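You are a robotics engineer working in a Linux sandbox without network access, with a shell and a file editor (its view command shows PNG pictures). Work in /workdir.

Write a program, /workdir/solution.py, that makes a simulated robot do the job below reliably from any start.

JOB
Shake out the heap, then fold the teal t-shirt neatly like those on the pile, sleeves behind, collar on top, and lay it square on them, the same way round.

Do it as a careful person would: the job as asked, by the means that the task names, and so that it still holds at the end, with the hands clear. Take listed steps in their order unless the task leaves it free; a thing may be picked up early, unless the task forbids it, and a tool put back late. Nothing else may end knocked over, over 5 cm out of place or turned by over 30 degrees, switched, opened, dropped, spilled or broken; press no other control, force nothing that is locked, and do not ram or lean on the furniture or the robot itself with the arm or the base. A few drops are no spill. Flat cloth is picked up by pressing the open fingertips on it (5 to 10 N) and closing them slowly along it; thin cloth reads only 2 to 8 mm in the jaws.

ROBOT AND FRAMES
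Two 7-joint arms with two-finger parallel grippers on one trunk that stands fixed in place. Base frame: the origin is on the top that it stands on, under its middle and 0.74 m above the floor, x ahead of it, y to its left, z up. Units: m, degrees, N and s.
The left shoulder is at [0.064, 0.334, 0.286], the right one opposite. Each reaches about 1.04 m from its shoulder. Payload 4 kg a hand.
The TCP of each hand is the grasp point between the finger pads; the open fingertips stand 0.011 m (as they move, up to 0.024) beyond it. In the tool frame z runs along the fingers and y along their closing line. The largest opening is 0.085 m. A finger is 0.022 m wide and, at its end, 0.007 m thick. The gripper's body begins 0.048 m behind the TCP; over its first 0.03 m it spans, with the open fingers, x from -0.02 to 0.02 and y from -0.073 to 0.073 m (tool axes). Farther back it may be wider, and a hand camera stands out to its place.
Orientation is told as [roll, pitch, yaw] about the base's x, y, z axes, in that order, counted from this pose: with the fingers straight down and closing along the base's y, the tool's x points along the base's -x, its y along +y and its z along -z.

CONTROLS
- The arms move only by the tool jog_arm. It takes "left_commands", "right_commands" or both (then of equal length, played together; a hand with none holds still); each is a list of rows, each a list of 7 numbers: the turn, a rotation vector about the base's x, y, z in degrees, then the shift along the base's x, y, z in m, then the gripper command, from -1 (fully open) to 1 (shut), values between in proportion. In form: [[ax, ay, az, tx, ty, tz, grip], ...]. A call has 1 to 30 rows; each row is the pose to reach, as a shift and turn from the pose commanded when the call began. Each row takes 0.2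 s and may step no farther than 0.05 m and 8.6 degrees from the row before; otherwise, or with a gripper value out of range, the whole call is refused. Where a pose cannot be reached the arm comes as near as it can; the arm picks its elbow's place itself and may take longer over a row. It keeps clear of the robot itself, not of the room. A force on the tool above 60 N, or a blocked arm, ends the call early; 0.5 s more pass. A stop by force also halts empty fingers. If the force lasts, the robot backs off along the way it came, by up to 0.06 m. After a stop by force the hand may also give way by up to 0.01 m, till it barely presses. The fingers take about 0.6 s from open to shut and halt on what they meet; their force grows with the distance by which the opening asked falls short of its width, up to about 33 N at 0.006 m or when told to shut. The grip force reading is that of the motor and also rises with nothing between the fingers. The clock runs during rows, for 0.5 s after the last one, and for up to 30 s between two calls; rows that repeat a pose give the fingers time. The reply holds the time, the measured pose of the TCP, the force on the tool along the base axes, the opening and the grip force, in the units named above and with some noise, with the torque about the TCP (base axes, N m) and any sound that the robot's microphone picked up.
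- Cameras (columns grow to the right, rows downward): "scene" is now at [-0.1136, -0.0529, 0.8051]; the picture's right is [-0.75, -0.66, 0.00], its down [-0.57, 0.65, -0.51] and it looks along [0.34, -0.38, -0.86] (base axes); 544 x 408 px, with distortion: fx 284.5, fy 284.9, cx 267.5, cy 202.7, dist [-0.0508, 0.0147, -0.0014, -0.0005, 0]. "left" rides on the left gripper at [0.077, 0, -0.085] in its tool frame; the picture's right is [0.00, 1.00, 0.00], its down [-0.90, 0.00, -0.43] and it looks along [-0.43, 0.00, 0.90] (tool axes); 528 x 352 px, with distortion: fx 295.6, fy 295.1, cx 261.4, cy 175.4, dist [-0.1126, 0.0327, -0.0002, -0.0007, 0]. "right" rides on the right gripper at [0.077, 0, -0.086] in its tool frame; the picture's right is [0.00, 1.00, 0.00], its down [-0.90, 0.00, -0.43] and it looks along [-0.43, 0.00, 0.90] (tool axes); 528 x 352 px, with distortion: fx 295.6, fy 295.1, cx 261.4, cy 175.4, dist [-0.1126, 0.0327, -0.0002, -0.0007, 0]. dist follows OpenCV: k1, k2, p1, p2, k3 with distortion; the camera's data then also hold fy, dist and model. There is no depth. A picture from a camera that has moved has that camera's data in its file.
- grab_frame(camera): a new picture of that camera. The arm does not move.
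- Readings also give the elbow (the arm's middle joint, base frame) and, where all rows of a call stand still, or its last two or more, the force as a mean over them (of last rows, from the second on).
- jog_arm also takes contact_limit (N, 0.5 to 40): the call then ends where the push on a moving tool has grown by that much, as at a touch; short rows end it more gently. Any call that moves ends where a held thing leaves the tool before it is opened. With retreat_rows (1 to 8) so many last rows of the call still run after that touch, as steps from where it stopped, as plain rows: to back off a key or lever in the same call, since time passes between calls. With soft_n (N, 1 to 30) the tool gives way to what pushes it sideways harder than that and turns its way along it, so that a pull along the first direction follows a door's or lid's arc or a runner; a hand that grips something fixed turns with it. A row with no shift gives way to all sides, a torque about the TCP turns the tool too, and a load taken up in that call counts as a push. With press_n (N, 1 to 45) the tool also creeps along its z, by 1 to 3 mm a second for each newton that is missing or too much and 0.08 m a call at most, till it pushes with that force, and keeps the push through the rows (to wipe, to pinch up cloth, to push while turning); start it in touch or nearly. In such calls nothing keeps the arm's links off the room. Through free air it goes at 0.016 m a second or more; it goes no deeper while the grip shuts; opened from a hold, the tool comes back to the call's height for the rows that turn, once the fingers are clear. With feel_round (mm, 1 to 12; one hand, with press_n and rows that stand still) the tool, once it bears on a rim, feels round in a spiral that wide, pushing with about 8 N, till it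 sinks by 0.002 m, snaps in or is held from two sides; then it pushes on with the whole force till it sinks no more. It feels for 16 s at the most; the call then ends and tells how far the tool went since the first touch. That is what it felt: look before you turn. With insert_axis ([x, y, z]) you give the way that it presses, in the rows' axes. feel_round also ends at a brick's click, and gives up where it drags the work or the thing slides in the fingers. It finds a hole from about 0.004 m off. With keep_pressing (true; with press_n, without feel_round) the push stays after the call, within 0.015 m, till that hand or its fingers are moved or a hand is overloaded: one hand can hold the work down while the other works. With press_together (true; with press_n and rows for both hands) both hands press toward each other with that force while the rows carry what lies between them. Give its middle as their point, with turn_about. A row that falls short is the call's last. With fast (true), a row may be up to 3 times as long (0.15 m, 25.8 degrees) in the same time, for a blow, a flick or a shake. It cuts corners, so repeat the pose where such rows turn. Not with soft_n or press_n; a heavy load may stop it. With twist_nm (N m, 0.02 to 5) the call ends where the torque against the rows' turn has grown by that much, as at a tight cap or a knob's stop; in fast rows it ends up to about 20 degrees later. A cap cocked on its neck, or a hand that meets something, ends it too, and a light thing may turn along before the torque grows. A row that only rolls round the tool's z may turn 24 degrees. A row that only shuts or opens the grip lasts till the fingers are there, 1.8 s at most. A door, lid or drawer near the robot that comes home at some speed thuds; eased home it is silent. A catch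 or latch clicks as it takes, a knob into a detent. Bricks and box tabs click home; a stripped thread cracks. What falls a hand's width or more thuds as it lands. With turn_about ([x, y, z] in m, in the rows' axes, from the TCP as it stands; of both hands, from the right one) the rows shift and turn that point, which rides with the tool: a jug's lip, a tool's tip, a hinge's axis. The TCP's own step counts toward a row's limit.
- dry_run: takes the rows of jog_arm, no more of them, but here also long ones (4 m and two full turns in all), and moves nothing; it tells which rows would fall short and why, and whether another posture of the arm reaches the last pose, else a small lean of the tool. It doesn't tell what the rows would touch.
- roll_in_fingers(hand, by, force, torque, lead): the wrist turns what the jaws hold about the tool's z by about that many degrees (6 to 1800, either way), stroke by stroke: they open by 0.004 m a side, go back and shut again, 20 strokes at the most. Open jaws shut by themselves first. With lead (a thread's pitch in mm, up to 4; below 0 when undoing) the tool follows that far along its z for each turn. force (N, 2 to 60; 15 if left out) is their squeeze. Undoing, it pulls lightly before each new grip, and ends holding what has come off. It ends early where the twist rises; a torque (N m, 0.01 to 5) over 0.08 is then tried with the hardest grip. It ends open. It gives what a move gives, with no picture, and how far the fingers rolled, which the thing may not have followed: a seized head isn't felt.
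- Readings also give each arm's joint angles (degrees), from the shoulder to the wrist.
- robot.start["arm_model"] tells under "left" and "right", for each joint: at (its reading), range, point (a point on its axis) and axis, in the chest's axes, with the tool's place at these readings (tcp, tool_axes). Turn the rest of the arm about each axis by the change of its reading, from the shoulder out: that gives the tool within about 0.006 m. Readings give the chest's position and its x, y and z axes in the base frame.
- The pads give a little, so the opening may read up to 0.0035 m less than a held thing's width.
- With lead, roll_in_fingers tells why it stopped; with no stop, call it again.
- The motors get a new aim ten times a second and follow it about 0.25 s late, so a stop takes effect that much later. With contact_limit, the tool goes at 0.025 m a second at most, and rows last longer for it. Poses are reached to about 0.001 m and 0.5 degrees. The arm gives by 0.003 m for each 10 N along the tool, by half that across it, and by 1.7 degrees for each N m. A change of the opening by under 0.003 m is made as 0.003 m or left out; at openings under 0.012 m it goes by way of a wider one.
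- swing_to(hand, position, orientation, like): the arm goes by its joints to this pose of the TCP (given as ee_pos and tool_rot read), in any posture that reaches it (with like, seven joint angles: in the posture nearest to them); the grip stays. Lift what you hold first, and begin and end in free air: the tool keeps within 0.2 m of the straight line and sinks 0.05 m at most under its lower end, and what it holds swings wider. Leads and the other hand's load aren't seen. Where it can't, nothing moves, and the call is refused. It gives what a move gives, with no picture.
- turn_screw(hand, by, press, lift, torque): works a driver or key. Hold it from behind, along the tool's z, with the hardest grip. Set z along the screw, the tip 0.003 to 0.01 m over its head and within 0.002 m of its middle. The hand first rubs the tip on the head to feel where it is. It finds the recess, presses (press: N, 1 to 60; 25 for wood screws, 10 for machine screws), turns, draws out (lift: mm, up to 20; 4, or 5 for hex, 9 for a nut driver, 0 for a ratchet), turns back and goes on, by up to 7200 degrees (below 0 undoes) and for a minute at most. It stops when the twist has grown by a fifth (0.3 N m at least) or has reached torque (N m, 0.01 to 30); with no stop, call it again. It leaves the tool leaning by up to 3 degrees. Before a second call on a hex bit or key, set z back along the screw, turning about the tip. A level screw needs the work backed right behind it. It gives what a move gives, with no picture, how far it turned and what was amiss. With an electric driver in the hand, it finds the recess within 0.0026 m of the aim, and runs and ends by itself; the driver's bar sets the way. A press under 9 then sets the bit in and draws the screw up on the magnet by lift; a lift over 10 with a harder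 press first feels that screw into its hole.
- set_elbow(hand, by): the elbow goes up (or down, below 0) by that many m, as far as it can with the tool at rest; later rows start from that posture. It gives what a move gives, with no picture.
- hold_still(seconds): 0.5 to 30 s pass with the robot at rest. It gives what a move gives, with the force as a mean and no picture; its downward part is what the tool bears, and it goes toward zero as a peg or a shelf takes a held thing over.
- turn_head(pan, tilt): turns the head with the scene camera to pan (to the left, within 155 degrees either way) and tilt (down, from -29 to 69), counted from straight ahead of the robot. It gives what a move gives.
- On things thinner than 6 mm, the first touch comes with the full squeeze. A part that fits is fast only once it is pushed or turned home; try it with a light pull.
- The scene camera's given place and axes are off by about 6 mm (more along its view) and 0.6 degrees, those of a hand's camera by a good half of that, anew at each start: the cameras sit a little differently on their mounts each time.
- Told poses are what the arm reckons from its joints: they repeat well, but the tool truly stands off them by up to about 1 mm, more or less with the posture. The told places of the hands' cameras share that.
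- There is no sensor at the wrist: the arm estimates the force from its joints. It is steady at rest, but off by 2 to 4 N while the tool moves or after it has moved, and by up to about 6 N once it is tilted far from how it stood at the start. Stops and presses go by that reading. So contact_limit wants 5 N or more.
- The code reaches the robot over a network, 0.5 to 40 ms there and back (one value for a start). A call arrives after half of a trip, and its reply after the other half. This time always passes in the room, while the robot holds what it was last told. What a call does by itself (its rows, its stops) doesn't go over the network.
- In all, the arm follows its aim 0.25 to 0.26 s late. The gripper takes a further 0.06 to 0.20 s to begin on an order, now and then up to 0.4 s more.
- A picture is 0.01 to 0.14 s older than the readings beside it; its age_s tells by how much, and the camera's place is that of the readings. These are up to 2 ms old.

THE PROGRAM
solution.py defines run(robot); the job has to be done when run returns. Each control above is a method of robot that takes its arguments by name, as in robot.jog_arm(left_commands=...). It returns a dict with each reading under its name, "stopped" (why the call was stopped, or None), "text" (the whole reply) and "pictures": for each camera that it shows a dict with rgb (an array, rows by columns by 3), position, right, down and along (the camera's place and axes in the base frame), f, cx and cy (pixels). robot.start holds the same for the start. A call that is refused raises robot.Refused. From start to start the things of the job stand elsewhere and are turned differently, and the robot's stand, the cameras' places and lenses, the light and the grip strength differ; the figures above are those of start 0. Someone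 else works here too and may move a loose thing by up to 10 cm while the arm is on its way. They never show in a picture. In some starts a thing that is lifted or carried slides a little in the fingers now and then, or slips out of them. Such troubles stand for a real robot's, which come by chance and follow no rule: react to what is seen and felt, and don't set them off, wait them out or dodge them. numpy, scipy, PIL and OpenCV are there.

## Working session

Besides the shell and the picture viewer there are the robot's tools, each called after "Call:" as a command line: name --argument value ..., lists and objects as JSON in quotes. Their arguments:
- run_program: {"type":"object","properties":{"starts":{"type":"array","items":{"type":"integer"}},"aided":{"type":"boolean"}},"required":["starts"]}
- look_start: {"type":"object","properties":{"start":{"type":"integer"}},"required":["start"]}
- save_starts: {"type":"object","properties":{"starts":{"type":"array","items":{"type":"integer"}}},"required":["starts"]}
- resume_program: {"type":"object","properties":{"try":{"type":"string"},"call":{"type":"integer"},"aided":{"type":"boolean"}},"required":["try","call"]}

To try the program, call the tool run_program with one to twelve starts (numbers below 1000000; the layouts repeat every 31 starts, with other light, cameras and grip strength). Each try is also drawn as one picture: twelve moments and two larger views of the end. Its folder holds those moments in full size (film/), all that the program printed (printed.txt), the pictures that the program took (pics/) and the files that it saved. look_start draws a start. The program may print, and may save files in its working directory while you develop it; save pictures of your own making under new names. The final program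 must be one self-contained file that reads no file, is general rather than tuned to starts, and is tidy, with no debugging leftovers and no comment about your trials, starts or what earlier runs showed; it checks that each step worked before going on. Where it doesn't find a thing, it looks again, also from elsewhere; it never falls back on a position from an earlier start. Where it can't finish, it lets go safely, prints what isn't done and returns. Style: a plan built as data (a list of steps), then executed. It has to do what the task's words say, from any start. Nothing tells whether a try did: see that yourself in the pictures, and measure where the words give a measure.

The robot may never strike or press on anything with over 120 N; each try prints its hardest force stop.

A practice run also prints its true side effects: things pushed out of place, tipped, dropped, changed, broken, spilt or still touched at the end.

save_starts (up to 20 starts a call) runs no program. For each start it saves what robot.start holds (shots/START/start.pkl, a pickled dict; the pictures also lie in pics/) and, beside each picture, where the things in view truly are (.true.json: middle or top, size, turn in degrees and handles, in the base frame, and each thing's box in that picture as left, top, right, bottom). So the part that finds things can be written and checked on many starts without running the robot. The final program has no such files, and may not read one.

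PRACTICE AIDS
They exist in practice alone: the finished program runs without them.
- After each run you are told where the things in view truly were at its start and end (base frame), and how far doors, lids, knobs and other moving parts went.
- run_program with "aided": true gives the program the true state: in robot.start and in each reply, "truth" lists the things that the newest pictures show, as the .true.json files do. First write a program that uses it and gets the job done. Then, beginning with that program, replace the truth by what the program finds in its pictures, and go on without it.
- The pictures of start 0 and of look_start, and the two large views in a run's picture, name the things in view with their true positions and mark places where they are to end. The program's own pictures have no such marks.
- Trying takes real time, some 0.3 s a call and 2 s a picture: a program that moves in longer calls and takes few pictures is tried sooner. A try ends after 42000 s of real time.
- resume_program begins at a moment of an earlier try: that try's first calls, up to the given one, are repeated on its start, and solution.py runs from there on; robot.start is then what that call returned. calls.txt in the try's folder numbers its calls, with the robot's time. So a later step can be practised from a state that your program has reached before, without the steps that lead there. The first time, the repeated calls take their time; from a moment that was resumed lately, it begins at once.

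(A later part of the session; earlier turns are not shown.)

```bash
cd /workdir; cat src/d_vision.py
```

```text
# ---------------------------------------------------------------- seeing

CLOTH_HEIGHT = 0.008        # of a lying edge, as seen from above
NECKLINE = np.array([(0, 0.009), (0.025, 0.007), (0.047, 0), (0.058, 0.009), (0.085, 0.021)])   # out, down
SHIRT_SHAPE = np.array([(-0.21, 0.055), (-0.19, 0.095), (-0.15, 0.17), (-0.1, 0.215), (-0.04, 0.2),
                        (-0.02, 0.16), (0.22, 0.16)])       # from its middle to the hem, and out


def behind_fingers(x, y):
    """Which rays of a hand camera may end on its open fingers."""
    return ((y > 0.10 + 0.6 * np.maximum(np.abs(x) - 0.49, 0))
            & (np.abs(x) > 0.28 + 0.45 * np.maximum(y - 0.28, 0)))


class Picture:
    """A camera's picture, and which of its pixels aren't covered by the robot."""

    def __init__(self, data, balls, radii, on_hand, error=(0.0, 0.0)):
        self.data, self.axes = data, np.array([data['right'], data['down'], data['along']]).T
        self.position = data['position'] - self.axes[:, :2] @ error
        self.rgb = np.ascontiguousarray(data['rgb']).astype(np.float32)
        height, width = self.rgb.shape[:2]
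        self.clear = np.zeros((height, width), np.float32)
        self.clear[2:-2, 2:-2] = 1
        depths = (balls - self.position) @ self.axes[:, 2]
        for pixel, depth, radius in zip(self.pixels(balls), depths, radii):
            if depth > 0.15 and pixel[0] > -9999:
                size = data['f'] * radius / depth
                cv2.circle(self.clear, (int(pixel[0]), int(pixel[1])), int(1.15 * size), 0, -1)
        if on_hand:
            rows, columns = np.indices((height, width))
            self.clear[behind_fingers((columns - data['cx']) / data['f'],
                                      (rows - data['cy']) / data['f'])] = 0

    def pixels(self, points):
        data, local = self.data, (points - self.position) @ self.axes
        x, y = np.moveaxis(local[..., :2] / np.maximum(local[..., 2:], 1e-3), -1, 0)
        k1, k2, p1, p2, k3 = data.get('dist', np.zeros(5))
        r = x * x + y * y
        grown = 1 + r * (k1 + r * (k2 + r * k3))
        u = data['f'] * (x * grown + 2 * p1 * x * y + p2 * (r + 2 * x * x)) + data['cx']
        v = data.get('fy', data['f']) * (y * grown + p1 * (r + 2 * y * y) + 2 * p2 * x * y) + data['cy']
        return np.where((r < 2.2)[..., None], np.stack([u, v], -1), -9999).astype(np.float32)


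class TopView:
    """A picture redrawn from above on a level plane, in a frame's rows (s) and columns (t)."""

    def __init__(self, picture, frame, height=CLOTH_HEIGHT, half=0.42, cell=0.002):
        self.picture, self.frame, self.height, self.cell = picture, frame, height, cell
        self.ticks = np.arange(-half, half, cell)
        self.xy = frame.at(self.ticks[:, None], self.ticks[None, :])
        pixels = picture.pixels(lifted(self.xy, height))
        self.rgb = cv2.remap(picture.rgb, pixels, None, cv2.INTER_LINEAR)
        self.clear = cv2.remap(picture.clear, pixels, None, cv2.INTER_NEAREST) > 0
        self.inside = cv2.remap(np.ones_like(picture.clear), pixels, None, cv2.INTER_LINEAR) > 0.99
        red, green, blue = np.moveaxis(np.log(cv2.GaussianBlur(self.rgb, (0, 0), 0.8) + 6), -1, 0)
        self.green_over_red, self.green_over_blue = green - red, green - blue

    def morph(self, mask, operation, radius):
        size = 2 * max(1, round(radius / self.cell)) + 1
        disc = cv2.getStructuringElement(cv2.MORPH_ELLIPSE, (size, size))
        return cv2.morphologyEx(mask.astype(np.uint8), operation, disc) > 0

    @cached_property
    def teal(self):
        """Cells of the shirts' colour, cut halfway between that and what lies around it."""
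        cool = (self.green_over_red > 0.3) & (np.abs(self.green_over_blue) < 0.4) & self.inside
        core = self.morph(cool, cv2.MORPH_ERODE, 0.012)
        if not core.any():
            return core
        depth, hue = np.median(self.green_over_red[core]), np.median(self.green_over_blue[core])
        near = np.abs(self.green_over_blue - hue) < 0.3
        teal = (self.green_over_red > max(0.4 * depth, 0.2)) & near & self.inside
        return self.morph(teal, cv2.MORPH_OPEN, 0.004)

    @cached_property
    def cloth(self):
        """Teal cells, the print's blue, purple, red and green ones, and all that they enclose."""
        over_red, over_blue = self.green_over_red, self.green_over_blue
        vivid = ((over_blue < -0.3) | (over_red < -0.45) & (over_blue < 0.2)
                 | (over_red > 0.6) & (over_blue > 0.25))
        vivid = self.morph(vivid & self.clear, cv2.MORPH_OPEN, 0.004)
        vivid &= self.morph(self.teal, cv2.MORPH_DILATE, 0.025)
        closed, bridged = (self.morph(self.teal | vivid, cv2.MORPH_CLOSE, gap) for gap in (0.004, 0.01))
        return ndimage.binary_fill_holes(closed | bridged & self.morph(vivid, cv2.MORPH_DILATE, 0.016))

    @cached_property
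    def printed(self):
        return self.morph(self.cloth & ~self.teal & self.clear, cv2.MORPH_OPEN, 0.008)

    @cached_property
    def lower_print(self):
        """The print's blue, purple and red dots, which nothing on the table looks like."""
        return self.morph(self.printed & (self.green_over_blue < 0.2), cv2.MORPH_OPEN, 0.006)

    def pieces(self, mask, least=0.002):
        """The connected parts of a mask that have some area, largest first."""
        labels, _ = ndimage.label(mask)
        areas = np.bincount(labels.ravel())[1:] * self.cell ** 2
        return [labels == i + 1 for i in np.argsort(-areas) if areas[i] > least]

    def garments(self):
        """The cloth, parted into the things that it makes up even if they touch; largest first."""
        cores, count = ndimage.label(self.morph(self.cloth, cv2.MORPH_ERODE, 0.04))
        joined_up, _ = ndimage.label(self.cloth)
        nearest = cores[tuple(ndimage.distance_transform_edt(
            cores == 0, return_distances=False, return_indices=True))]
        parts = [(nearest == i) & np.isin(joined_up, joined_up[cores == i])
                 for i in range(1, count + 1)]
        return sorted(parts, key=lambda part: -part.sum())

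    def area(self, mask):
        return mask.sum() * self.cell ** 2

    def places_at(self, height):
        """Where the rays through the cells meet another level."""
        eye = self.picture.position
        return eye[:2] + (self.xy - eye[:2]) * (eye[2] - height) / (eye[2] - self.height)

    def covered_by(self, box, margin):
        """The cells that a box stands on or hides."""
        return np.any([box.outside(self.places_at(z)) < margin
                       for z in (self.height, box.top / 2, box.top)], 0)

    def detail(self):
        """The fine changes of brightness and colour."""
        layers = np.dstack([np.log(self.rgb.mean(-1) + 6), self.green_over_red, self.green_over_blue])
        fine, coarse = (cv2.GaussianBlur(layers, (0, 0), blur / self.cell) for blur in (0.003, 0.008))
        return np.clip(fine - coarse, -0.15, 0.15) * self.morph(self.clear, cv2.MORPH_ERODE, 0.015)[..., None]

    def shift_from(self, other, most=0.035):
        """By how much things lie elsewhere than in another view, and how alike the two are then."""
        cells = round(most / self.cell)
        fits = cv2.matchTemplate(self.detail(), other.detail()[cells:-cells, cells:-cells], cv2.TM_CCORR_NORMED)
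        shift = self.cell * (np.array(np.unravel_index(fits.argmax(), fits.shape)) - cells)
        return self.frame.at(*shift) - self.frame.origin, fits.max()

    def locate(self, earlier, about):
        """Where an earlier view's frame would have to lie for its print to fall on this one's."""
        cells = earlier.morph(earlier.printed, cv2.MORPH_DILATE, 0.008)[::2, ::2]
        s, t = earlier.frame.of(earlier.xy[::2, ::2][cells])
        now = np.dstack([self.green_over_red, self.green_over_blue])
        then = np.dstack([earlier.green_over_red, earlier.green_over_blue])[::2, ::2][cells]
        now, then = now - np.median(now[self.teal], 0), then - np.median(
            np.dstack([earlier.green_over_red, earlier.green_over_blue])[earlier.teal], 0)
        best, ticks = about, np.arange(-6, 7)
        for shift, turn in ((0.012, 6.0), (0.002, 1.0)):
            origins = best.at(shift * ticks[:, None], shift * ticks[None, :]).reshape(-1, 1, 2)
            angles = best.angle + turn * ticks
            misfit = np.array([
                np.minimum(norm(self.sample(now, Frame(origins, angle).at(s, t)) - then), 0.8).mean(-1)
                for angle in angles])
            i, j = np.unravel_index(misfit.argmin(), misfit.shape)
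            best = Frame(origins[j, 0], angles[i])
        return best, misfit.min()

    def outline(self, mask):
        """The edge of a mask's largest part, anticlockwise, about a cell from point to point."""
        contours, _ = cv2.findContours(mask.astype(np.uint8), cv2.RETR_EXTERNAL, cv2.CHAIN_APPROX_NONE)
        columns, rows = max(contours, key=cv2.contourArea)[:, 0].T
        points = ndimage.gaussian_filter1d(self.xy[rows, columns], 1.2, axis=0, mode='wrap')
        x, y = points.T
        return points if (x * np.roll(y, -1) - y * np.roll(x, -1)).sum() > 0 else points[::-1]

    def sample(self, mask, xy):
        index = np.round((np.stack(self.frame.of(xy)) - self.ticks[0]) / self.cell).astype(int)
        return mask[tuple(np.clip(index, 0, len(self.ticks) - 1))]


@dataclass
class Corner:
    point: np.ndarray
    inward: np.ndarray


def corners(outline, reach=11):
    """The outward corners of an outline."""
    before, after = (unit(np.roll(outline, shift, 0) - outline) for shift in (reach, -reach))
    angle = (bearing(before) - bearing(after)) % 360
    sharp = (angle == ndimage.minimum_filter1d(angle, 2 * reach, mode='wrap')) & (angle < 150)
    return [Corner(outline[i], unit(before[i] + after[i])) for i in np.flatnonzero(sharp)]


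def fit_box(outline, angle, swing=10):
    """The rectangle round an outline, turned from the given angle till the sides run along it."""
    def crookedness(way):
        s, t = Frame(np.zeros(2), way).of(outline)
        total = 0.0
        for along, across in ((s, t), (t, s)):
            middle = np.abs(across - (across.max() + across.min()) / 2) < 0.38 * np.ptp(across)
            high = along > (along.max() + along.min()) / 2
            total += sum(((side - side.mean()) ** 2).sum()
                         for side in (along[middle & ~high], along[middle & high]) if len(side))
        return total
    frame = Frame(np.zeros(2), min(angle + np.arange(-swing, swing + 0.1, 0.5), key=crookedness))
    low, high = np.percentile(frame.of(outline), (0.5, 99.5), axis=1)
    return Box(frame.at(*(low + high) / 2), frame.angle, *(high - low))


def find_neck(outline, flat):
    """The middle of a flat shirt's collar: where its upper edge best follows a neckline."""
    s, t = flat.of(outline)
    ticks, across, middles = (np.arange(-most, most + 1e-3, 0.002) for most in (0.16, 0.08, 0.07))
    edge = np.where(np.abs(t - ticks[:, None]) < 0.002, s, s.min() + 0.1).min(-1)
    necklines = [np.interp(np.abs(across) / wider, *NECKLINE.T) + slant * across
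                 for wider in (0.85, 1.0, 1.15) for slant in np.linspace(-0.16, 0.16, 17)]
    misfit = np.interp(middles[:, None] + across, ticks, edge) - np.array(necklines)[:, None]
    misfit = np.minimum(np.abs(misfit - np.median(misfit, -1, keepdims=True)), 0.008)
    return flat.at(s.min(), middles[misfit.mean(-1).min(0).argmin()])


def hem_way(view, shirt, assumed=0.0, trust=0.0):
    """The way from collar to hem at which a shirt's shape covers most of some cells."""
    points = view.xy[::4, ::4][shirt[::4, ::4]]
    shifts = np.array(list(itertools.product(np.arange(-3, 4) * 0.015, repeat=2)))

    def covered(turn):
        s, t = Frame(points.mean(0) + shifts[:, None], assumed + turn).of(points)
        return (np.abs(t) < np.interp(s, *SHIRT_SHAPE.T, 0, 0)).mean(-1).max() + trust * (abs(turn) < 20)
    return assumed + max(np.arange(-180, 180, 15), key=covered)


def table_edges(picture, angle):
    """The rectangle at this angle whose edges best part the wooden top from the floor."""
    view = TopView(picture, Frame(np.zeros(2), angle), 0.0, half=1.1, cell=0.005)
    red_less, blue_less = view.green_over_red, view.green_over_blue
    yellow = blue_less + 1.5 * red_less
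    teal = view.morph((red_less > 0.45) & view.inside, cv2.MORPH_OPEN, 0.01)
    ring = (view.morph(teal, cv2.MORPH_DILATE, 0.05) & ~view.morph(teal, cv2.MORPH_DILATE, 0.015)
            & view.inside)
    wood = np.percentile(blue_less[ring], 80)
    wooden = (blue_less > wood - 0.22) & (red_less < 0.12) & view.inside
    beyond = view.inside & (red_less < 0.15)
    steps = {}
    for axis, sign in itertools.product((0, 1), (-1, 1)):
        def moved(image, cells):
            return np.roll(image, sign * cells, axis)
        step = (moved(yellow, 2) + moved(yellow, 3) - moved(yellow, -2) - moved(yellow, -3)) / 2
        step = np.clip(step, -0.12, 0.12) * (
            moved(wooden, 2) & moved(wooden, 3) & moved(beyond, -2) & moved(beyond, -3)
            & (moved(blue_less, -2) > wood / 3))
        steps[axis, sign] = step.T if axis else step
    cells, middle = np.argwhere(teal), len(view.ticks) // 2
    cells = cells[np.abs(cells - np.median(cells, 0)).max(1) < 72]
    inner_low = np.minimum(np.percentile(cells, 3, axis=0), middle - 12).astype(int)
    inner_high = np.maximum(np.percentile(cells, 97, axis=0) - 4, middle + 12).astype(int)
    low, high, support = np.maximum(inner_low - 32, 0), inner_high + 16, np.zeros((2, 2))
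    for axis in (0, 1) * 3:
        down, up = (steps[axis, sign][:, low[1 - axis]:high[1 - axis]].sum(1) for sign in (-1, 1))
        low[axis] = 5 + np.argmax(down[5:inner_low[axis]])
        high[axis] = inner_high[axis] + np.argmax(up[inner_high[axis]:-5])
        support[:, axis] = down[low[axis]], up[high[axis]]
    ends = view.ticks[np.array([low, high])]
    unseen = support.argmin()           # the far end is out of sight, and other things may stand there
    ends.flat[unseen] = -0.15 if unseen < 2 else 0.15
    return (support.sum() - support.min(),
            Box(view.frame.at(*ends.mean(0)), angle, *(ends[1] - ends[0])))


def find_table(picture):
    def best(angles):
        return max((table_edges(picture, angle) for angle in angles), key=lambda pair: pair[0])[1]
    return best(best(np.arange(-44, 46, 2.0)).angle + np.arange(-1.5, 1.6, 0.5))


def farthest(values, places, place):
    """The most of an outline's positive values at a place across it; NaN where it has a gap."""
    near = (np.abs(places - place) < 0.004) & (values > 0.03)
    return values[near].max() if near.any() else np.nan
```

```bash
cd /workdir; cat src/e_routes.py
```

```text
# ---------------------------------------------------------------- routes
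# A flat shirt's frame has its origin at the neck, with s running to the hem.
# That of a folded one has it in the middle, with s running to the collar.

SHIRT_LENGTH = 0.43
HEM_HOLD, SLEEVE_HOLD, COLLAR_HOLD = 0.305, 0.43, 0.128     # between the hands, with the cloth taut
SHAKEN_DROP = 0.39, 0.31                    # how far it hangs from the sleeves, at most and at least
EASIEST = np.array([0.42, 0.0])             # the middle of what both hands reach
PINCH_GAP = 0.045
TIP_HEIGHT, LAID_HEIGHT = 0.03, 0.037       # of the TCP, as it is about to pinch and to let go
SLEEVE_AT = 0.11                            # s at which a sleeve is taken
SHOULDERS_OUT = 0.057, 0.067                # t at which a shoulder is taken, least and most
LONGER = 0.014                              # the folded shirt, collar and all, than the pile looks
FOLD_TAKES = 0.025                          # of the length of its upper half
CARRY_OUT = 0.06                            # t at which the folded shirt is taken
CARRY_LEAN, CARRY_SPLAY = 15, 20            # the wrists lean back and apart as they lay it down


def ground(pile, xy, margin=0.0):
    return pile.top if np.min(pile.outside(xy)) < margin else 0.0


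def fingertips(xy, yaw, gap):
    return Frame(xy, yaw).at(0.0, np.array([-1, 1]) * (gap / 2 + 0.004))


def beside(pile, xy, inward, gap):
    """A pinch, moved along its closing line till both fingertips come down beside the pile."""
    for shift in sorted(np.arange(-0.021, 0.045, 0.003), key=abs):
        if (pile.outside(fingertips(xy + shift * inward, bearing(inward) + 90, gap)) > 0.015).all():
            return xy + shift * inward
    return xy


def pinch_keys(pile, xy, yaw, gap=PINCH_GAP, slack=0.0, thickness=0.0, slide=(0.0, 0.0)):
    low = ground(pile, fingertips(xy, yaw, gap), 0.012) + thickness + TIP_HEIGHT
    return [Key(point, yaw, gap, freedom='pinch', slack=slack, slide=np.array(slide))
            for point in (lifted(xy + slide, max(HOVER, low + 0.12)), lifted(xy, low))]


def release_keys(last, gap, away=(0.0, 0.0)):
    """Open the fingers, sweep the cloth's edge flat with them and rise."""
    opened = replace(last, gap=gap)
    return [opened] + [replace(opened, point=last.point + lifted(away, z))
                       for z in (0.0, HOVER - TIP_HEIGHT)]


def hold_keys(holds, step=0.045):
    """Keys for both hands from rows of middle x, y, z, the way faced and the hands' distance."""
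    keys = {hand: [] for hand in HANDS}
    for *middle, facing, distance in holds:
        for hand, side in zip(HANDS, (0.5, -0.5)):
            point = middle + lifted(side * distance * heading(facing + 90), 0.0)
            keys[hand].append(Key(point, facing + 90, step=step))
    return keys


def blend(start, goal):
    """Holds that lead from one to another in short strides, turning the short way."""
    change = np.array(goal, float) - start
    change[3] = wrap(change[3])
    count = int(max(norm(change[:3]) / 0.16, abs(change[3]) / 40)) + 1
    return [start + change * (i + 1) / count for i in range(count)]


def within_reach(hold, least=0.335, most=0.9):
    """A hold, moved till it is neither close to a shoulder nor far from one."""
    hold = np.array(hold)
    for hand, (key,) in hold_keys([hold]).items():
        out = key.point[:2] - SHOULDER[hand][:2]
        hold[:2] += max(least - norm(out), 0) * unit(out)
    for shoulder in SHOULDER.values():
        out = hold[:2] - shoulder[:2]
        hold[:2] -= max(norm(out) - most, 0) * unit(out)
    return hold


def joined(*parts):
    return {hand: [key for part in parts for key in part[hand]] for hand in parts[0]}


def arch_keys(first, goal, rise, lean, sweep=0.03):
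    """Carry an edge over in an arch from a key, and let it go with the wrist leaning ahead."""
    start, keys = first.point + lifted(first.slide, 0.0), []
    way = goal + TIP_HEIGHT * UP - start
    ahead = unit(way[:2])
    for share, up in ((0.08, 0.45), (0.3, 0.88), (0.55, 1.0), (0.82, 0.62), (1, 0)):
        point = start + way * [share, share, np.sqrt(share)] + up * rise * UP
        keys.append(Key(point, first.yaw, lean=share * lean * ahead, step=0.03, sense=1 - 2 * share))
    return keys + release_keys(keys[-1], 0.022, sweep * ahead)


@dataclass
class Lay:
    """Laying a hanging shirt down along a frame, from where its low end first touches."""
    frame: Frame
    forward: bool       # whether the hands move the way that they face
    drop: float         # how far the shirt hangs down
    run: float          # how far the hands travel
    width: float        # between the hands
    narrowed: float     # the most of that at the end
    low: float          # the height at which they let go
    cost: float = 0.0

    def facing(self):
        return self.frame.angle + (0 if self.forward else 180)

    def lift_keys(self, grips, pile, slack):
        """Pinch two points (the left hand's first) and raise the shirt by them till it hangs."""
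        line = grips[0] - grips[1]
        raised = np.array([*np.mean(grips, 0), 0.15, bearing(line) - 90, norm(line)])
        hang = [*self.frame.at(0.13), self.drop + 0.045, self.facing(), norm(line)]
        pinches = {hand: pinch_keys(pile, xy, bearing(line), slack=slack) for hand, xy in zip(HANDS, grips)}
        rising = {hand: [replace(key, slack=0.7 * slack)] for hand, (key,) in hold_keys([raised]).items()}
        return joined(pinches, rising, hold_keys(blend(raised, hang)))

    def lay_keys(self, pile, near=0.0):
        facing = near + wrap(self.facing() - near)
        holds = [[*self.frame.at(0.0), self.drop + 0.04, facing, self.width]]
        for share in (0, 0.25, 0.5, 0.77, 1):
            height = (self.drop + 0.01) * (1 - share) + self.low * share ** 3
            width = self.width - max(self.width - self.narrowed, 0) * share ** 3
            holds.append([*self.frame.at(min(share * max(self.run, self.drop - 0.02), self.run)),
                          height, facing, width])
        keys = hold_keys(holds, 0.04)
        ahead = heading(self.frame.angle)
        for track in keys.values():
            for key in track:
                key.point[2] = max(key.point[2], ground(pile, key.point[:2], 0.025) + LAID_HEIGHT)
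            track[-2].lean, track[-1].lean = 15 * ahead, 30 * ahead
            track += release_keys(track[-1], 0.03, 0.025 * ahead)
        return keys

    def route(self, grips, pile, slack):
        """The whole way from the pinch to letting go, and how many of its keys are the lift."""
        lift = self.lift_keys(grips, pile, slack)
        keys = joined(lift, self.lay_keys(pile, lift['left'][-1].yaw - 90))
        return solve(keys, pile), len(lift['left'])

    def held_at(self, width):
        """The lay at the hands' true distance: by sleeves that are still tucked in, the shirt hangs longer."""
        drop = np.interp(width, (0.32, 0.39), SHAKEN_DROP) if self.width == SLEEVE_HOLD else self.drop
        return replace(self, width=width, drop=drop)

    def from_collar(self, shift):
        """The lay that puts the shirt so much farther on, held by its collar instead of its hem."""
        frame = Frame(self.frame.at(self.run + shift), self.frame.angle + 180)
        return Lay(frame, not self.forward, self.drop - 0.01, self.run - 0.03, COLLAR_HOLD, np.inf,
                   self.low, self.cost + 150 * shift)


def raised_by(pile, flat):
    """How high the hem half of a flat shirt lies."""
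    return ground(pile, flat.at(0.28))


def side_tracks(flat, side, edges, pile):
    """Fold a side onto the back by one or two points of its edge: rows of s, t and the crease's t."""
    tracks, gap, inward = [], 0.042, heading(flat.angle - 90 * side)
    step = raised_by(pile, flat)
    pull = (0.005 + step / 3) * (len(edges) - 1)
    for (s, out, crease), apart in zip(edges, (-pull, pull)):
        start = beside(pile, flat.at(s, side * (out - 0.005)), inward, gap)
        flap = max(side * flat.of(start)[1] - crease - gap / 2, 0)
        way = max(2 * flap + gap / 2, out - crease)
        goal = start + way * inward + apart * heading(flat.angle)
        level = np.interp(pile.outside(goal), (0.01, 0.08), (step, 0))
        keys = pinch_keys(pile, start, flat.angle, gap, slide=gap / 2 * inward)
        tracks.append(keys + arch_keys(keys[-1], lifted(goal, level + 0.015), min(0.05, 0.7 * way), 35))
    return tracks


def half_tracks(flat, shoulders, pile):
    """Fold the collar half onto the hem half by the shoulders, given as (s, t).

    If the hem half lies on the pile, it is first drawn back till the fold meets the pile's edge.
    """
    tracks, step = [], raised_by(pile, flat)
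    for s, t in shoulders:
        grip = s + 0.014
        keys = pinch_keys(pile, flat.at(grip, t), flat.angle + 90)
        goal, rise = flat.at(2 * (pile.length + LONGER + FOLD_TAKES) - grip, t), 0.09
        if step:
            free = pile.length - grip - 0.003
            yaw = keys[0].yaw + wrap(pile.angle - flat.angle)
            back, up = (free + 0.042) * heading(55)
            keys += [Key(lifted(flat.at(grip + 0.02, t), step + 0.12), yaw, step=0.03),
                     Key(lifted(pile.at(-pile.length / 2 - back, t), step + TIP_HEIGHT + up), yaw, step=0.02)]
            goal, rise = pile.at(free + 0.004 - pile.length / 2, t), 0.03
        tracks.append(keys + arch_keys(keys[-1], lifted(goal, step + 0.022), rise, 0, sweep=0.035))
    return tracks


def like(pile, frame):
    """The box of a shirt that is folded like those on the pile."""
    return Box(frame.origin, frame.angle, pile.length + LONGER, pile.width)


def folded_place(pile, flat):
    return like(pile, Frame(flat.at(FOLDED_AT), flat.angle))


def carry_tracks(folded, goal, pile, deeper=0.0):
    """Lift the folded shirt by its fold and draw it over a box, collar end first."""
    out, inset, length = min(CARRY_OUT, folded.width / 2 - 0.018), 0.02 + deeper, folded.length
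    grip, top, apart = inset - length / 2, length + pile.top + 0.055, 2 * out + 0.006
    first, last = length / 2 + 0.008, inset + 0.009 - length / 2
    holds = [np.array([*folded.at(grip + share * length), z, folded.angle, apart])
             for share, z in ((0.05, ground(pile, folded.origin) + 0.45 * length), (0.3, top))]
    across = blend(holds[-1], [*goal.at(first), top - 0.012, goal.angle, apart])
    holds += [within_reach(hold) for hold in across[:-1]] + across[-1:]
    for s, z in ((first - 0.018, length - 0.01), (0.002, 0.64 * length), (last + 0.03, 0.08), (last, 0.042)):
        holds.append([*goal.at(s), goal.top + z, holds[-1][3], apart])
    tracks, back = [], -heading(goal.angle)
    for track, side in zip(hold_keys(holds, 0.03).values(), (1, -1)):
        keys = pinch_keys(pile, folded.at(grip, side * out), folded.angle + 90, 0.055, thickness=0.012)
        for key, splay in zip(track[-5:], (1, 1, 1, 0.5, 0)):
            key.lean = CARRY_LEAN * back + splay * CARRY_SPLAY * side * heading(goal.angle + 90)
            key.stiff = 0.022
        tracks.append(keys + track + release_keys(track[-1], 0.03, 0.035 * back))
    return tracks


def push_track(pile, goal):
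    """Slide the pile along its length to a goal, with the open fingertips behind its lowest shirt."""
    way = np.sign(pile.of(goal.origin)[0])
    start, end = (box.at(-way * (box.length / 2 + room)) for box, room in ((pile, 0.035), (goal, 0.004)))
    behind = -way * heading(pile.angle)
    points = ([lifted(start + 0.02 * behind, HOVER)] + list(lifted(np.linspace(start, end, 4), 0.021))
              + [lifted(end + 0.02 * behind, 0.021), lifted(end + 0.05 * behind, HOVER)])
    return [Key(point, pile.angle, FULL_GAP, 25 * behind, 'pinch', step=0.025) for point in points]


# ---------------------------------------------------------------- where to do it

def mirrored(points):
    return np.array([(s, side * t) for s, t in points for side in (1, -1)])


NECK_AT = 0.035                             # from where the hands start to lay the shirt
FLAT_EDGE = np.array([(0, 0.055), (0.04, 0.13), (0.11, 0.215), (0.17, 0.2), (0.22, 0.16),
                      (0.29, 0.16), (0.36, 0.16), (0.42, 0.16)]) + [NECK_AT, 0]
FLAT_GRIPS = mirrored([(0.03, 0.07), (0.11, 0.215), (0.4, 0.15), (0.48, 0.07)]) + [NECK_AT, 0]
FOLDED_AT = 0.38                            # s of the middle of the folded shirt
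FOLDED_EDGE = mirrored([(-0.115, 0.095), (0, 0.095), (0.115, 0.095), (0.115, 0)]) + [NECK_AT + FOLDED_AT, 0]
SHAKEN_RUN, SHAKEN_END = 0.29, 0.34         # the hands' way, and their distance at its end
DRAPED_RUN, DRAPED_END = 0.41, 0.28         # the same, laying it flat over the pile
HEM_BEYOND = 0.04, 0.025                    # how far past the pile's end they go then
SHAKEN_EDGE = np.array([(0.0, 0.15), (0.04, 0.16), (0.12, 0.16), (0.2, 0.16), (SHAKEN_RUN, 0.17)])
SHAKEN_HEM = mirrored([(0.042, 0.152)])


class Places:
    """Frames all over the table, in rows that follow the pile, with what speaks against each."""

    def __init__(self, table, pile, edge, grips, forward, turn):
        ticks = np.arange(-45, 46) * 0.02
        origins = pile.at(ticks[:, None], ticks[None, :]).reshape(-1, 2)
        origins = origins[(table.outside(origins) < 0.02) & (origins[:, 0] > 0) & (norm(origins) < 0.8)]
        angles = wrap(pile.angle + np.arange(0, 360, 10))
        self.origins = np.repeat(origins, len(angles), 0)
        self.angles = np.tile(angles, len(origins))
        middle = Frame(self.origins, self.angles).at(edge[:, 0].mean())
        askew = np.abs(wrap(self.angles + (0 if forward else 180) - 0.5 * bearing(middle)))
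        keep = (askew < turn) & (table.outside(middle) < -0.1) & (middle[:, 0] > 0.1)
        self.origins, self.angles = self.origins[keep], self.angles[keep]
        self.cloth, held = self.points(mirrored(np.vstack([edge, edge[1::2] / [1, 3]]))), self.points(grips)
        reach = np.stack([norm(held - SHOULDER[hand][:2]) for hand in HANDS])
        s, t = Frame(self.origins[:, None], self.angles[:, None]).of(POSTS[:, :2])
        beside = np.max([np.abs(t) - np.interp(s, *edge.T), edge[0, 0] - s, s - edge[-1, 0]], 0)
        self.cost = ((askew[keep] / 70) ** 2 + (norm(middle[keep] - EASIEST) / 0.3) ** 2
                     + ramp(table.outside(self.cloth), -0.04, 0.04).sum(-1)
                     + 2 * ramp(beside - POSTS[:, 2], 0.05, -0.01).sum(-1)
                     + (ramp(reach, 0.3, 0.13) + ramp(reach, 0.55, 0.75)).min(0).sum(-1)
                     + 0.3 * ramp(reach, 0.6, 0.95).max(0).sum(-1)
                     + ramp(norm(held[..., None, :] - POSTS[:, :2]) - POSTS[:, 2], 0.13, 0.05).sum((-1, -2)))

    def points(self, local):
        return Frame(self.origins[:, None], self.angles[:, None]).at(*local.T)

    def best(self, count, apart):
        """Some of the cheapest frames that aren't much alike, with their costs."""
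        cost, found = self.cost.copy(), []
        while len(found) < count and np.isfinite(cost).any():
            i = cost.argmin()
            found.append((Frame(self.origins[i], self.angles[i]), cost[i]))
            cost[(norm(self.origins - self.origins[i]) < apart)
                 & (np.abs(wrap(self.angles - self.angles[i])) < 15)] = np.inf
        return found


def cheapest(candidates, cost_of):
    """The candidate with the least sum of its given and its worked out cost."""
    best, least = None, np.inf
    for candidate, cost in candidates:
        if cost + 2.5 < least:
            cost += cost_of(candidate, least - cost)
            if cost < least:
                best, least = candidate, cost
    return best, least


def plan_pile_place(pile):
    """Where both hands reach the pile: as it stands, or else drawn nearer along its length."""
    def effort(place, _):
        landing = [track[-8:] for track in carry_tracks(like(pile, place), place, place)]
        pushes = [] if place is pile else [push_track(pile, place), push_track(place, pile)]
        return 2 * solve_either(landing, place).cost + sum(solve_either([push]).cost for push in pushes)
    nearer = [(replace(pile, origin=pile.at(-way)), 2 + 25 * way) for way in np.arange(0.1, 0.36, 0.05)]
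    return cheapest([(pile, 0.0)] + nearer, effort)[0]


def frames_over_pile(table, pile):
    """Frames that put the hem half square on the pile and its corners just beyond, with their costs."""
    frames = []
    for beyond, aside, turn in itertools.product(HEM_BEYOND, (0.0, 0.008, -0.008), (0, -3, 3, -6, 6)):
        middle = Frame(pile.at(0.0, aside), pile.angle + turn)
        frame = Frame(middle.at(pile.length / 2 + beyond - DRAPED_RUN), middle.angle)
        tips = frame.at(*mirrored([(NECK_AT + SLEEVE_AT, 0.2), (DRAPED_RUN - 0.01, 0.14)]).T)
        frames.append((frame, 8 + 2 * HEM_BEYOND.index(beyond) + (aside / 0.008) ** 2 + (turn / 4) ** 2
                       + (np.maximum(table.outside(tips) / 0.015 + 0.7, 0) ** 2).sum()))
    return sorted(frames, key=lambda pair: pair[1])[:10]


def plan_flat_lay(table, pile, place, forward):
    """Where to fold: clear of the pile if there is room, else with the hem half square on it."""
    def lay_at(frame):
        if raised_by(pile, frame):
            return Lay(frame, forward, SHIRT_LENGTH, DRAPED_RUN, HEM_HOLD, DRAPED_END, LAID_HEIGHT)
        return Lay(frame, forward, SHIRT_LENGTH, SHIRT_LENGTH, HEM_HOLD, np.inf, LAID_HEIGHT)

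    def effort(frame, enough):
        lay, flat = lay_at(frame), Frame(frame.at(NECK_AT), frame.angle)
        cost = solve(lay.lay_keys(pile), pile).cost
        edges = [(SLEEVE_AT, 0.21, 0.08), (lay.run - 0.025, 0.155, 0.09)]
        later = [(half_tracks(flat, mirrored([(0.005, SHOULDERS_OUT[0])]), pile), pile)]
        later += [(side_tracks(flat, side, edges, pile), pile) for side in (1, -1)]
        if not raised_by(pile, flat):
            later.append((carry_tracks(folded_place(pile, flat), place, place), place))
        for tracks, obstacle in later:
            if cost < enough:
                cost += 0.5 * min(solve_either(tracks, obstacle).cost, 10 * TOO_HARD)
        return cost

    places = Places(table, pile, FLAT_EDGE, FLAT_GRIPS, forward, 85)
    places.cost += (ramp(pile.outside(places.cloth).min(-1), 0.05, 0.02)
                    + ramp(place.outside(places.points(FOLDED_EDGE)).min(-1), 0.07, 0.04)
                    + ramp(table.outside(places.points(FOLDED_EDGE)).max(-1), -0.03, 0.01)
                    + ramp(np.abs(wrap(places.angles - pile.angle)), 110, 135))
    frame, cost = cheapest(places.best(8, 0.03), effort)
    if forward and cost > 2 * TOO_HARD:
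        frame, cost = min((frame, cost), cheapest(frames_over_pile(table, pile), effort), key=lambda pair: pair[1])
    return frame and replace(lay_at(frame), cost=cost)


def plan_flat_lays(table, pile, place):
    """The best flat lay going forward and going back, unless one is far worse than the other."""
    lays = [lay for forward in (True, False) if (lay := plan_flat_lay(table, pile, place, forward))]
    return {lay.forward: lay for lay in lays if all(lay.cost < other.cost + 4 * TOO_HARD for other in lays)}


def spreads(hem, face_up, flat_lays, pile, deeper=0.0):
    """The best way to take a hem by its corners and lay the shirt face down: cost, lay, route, count.

    The corners are the left and the right one as seen from outside the shirt.
    """
    across = unit(hem[0] - hem[1])
    options, homes = [], np.array([SHOULDER[hand][:2] for hand in HANDS])
    for order in sorted(([0, 1], [1, 0]), key=lambda order: (norm(hem[order] - homes) ** 2).sum()):
        lay = flat_lays.get(face_up == (order[0] == 0))
        if lay and all(lay.cost < option[0] for option in options):
            grips = hem + (0.005 + deeper) * heading(bearing(across) - 90) + np.outer([-0.022, 0.022], across)
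            route, count = lay.route(grips[order], pile, 20)
            options.append((route.cost + lay.cost, lay, route, count))
    return min(options, key=lambda option: option[0], default=(np.inf, None, None, 0))


def plan_shaken_lay(table, pile, flat_lays, front_near=True):
    """Where to lay the shaken shirt so that its hem can be taken, whichever side is up.

    If room is short, it only has to do for the given way round that the shirt hangs.
    """
    candidates = []
    for forward in (True, False):
        places = Places(table, pile, SHAKEN_EDGE, SHAKEN_HEM, forward, 110)
        hem = places.points(mirrored([(0.04, 0.16), (0.04, 0.08), (0.04, 0.0)])[:-1])
        ends = places.points(mirrored([(SHAKEN_RUN, SHAKEN_END / 2)])[::1 if forward else -1])
        reach = norm(ends - np.array([SHOULDER[hand][:2] for hand in HANDS]))
        places.cost += (ramp(pile.outside(hem), 0.09, 0.045).sum(-1)
                        + ramp(table.outside(hem), -0.06, 0.0).sum(-1)
                        + 0.4 * (pile.outside(places.cloth) < 0.04).sum(-1)
                        + 2 * (ramp(reach, 0.3, 0.13) + ramp(reach, 0.6, 0.8)).sum(-1))
        candidates += [(Lay(frame, forward, SHAKEN_DROP[1], SHAKEN_RUN, SLEEVE_HOLD, SHAKEN_END, 0.06), cost)
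                       for frame, cost in places.best(14, 0.1)]
    best = min(flat_lays.values(), key=lambda lay: lay.cost)
    least, cramped = best.cost, raised_by(pile, best.frame)

    def effort(lay, enough):
        cost = solve(lay.lay_keys(pile), pile).cost
        faces = [lay.forward == front_near] if cramped else [False, True]
        for face_up in faces:
            if cost < enough:
                cost += (spreads(lay.frame.at(*SHAKEN_HEM.T), face_up, flat_lays, pile)[0] - least) / len(faces)
        return cost

    lay, cost = cheapest(sorted(candidates, key=lambda pair: pair[1]), effort)
    return lay and replace(lay, cost=cost)
```

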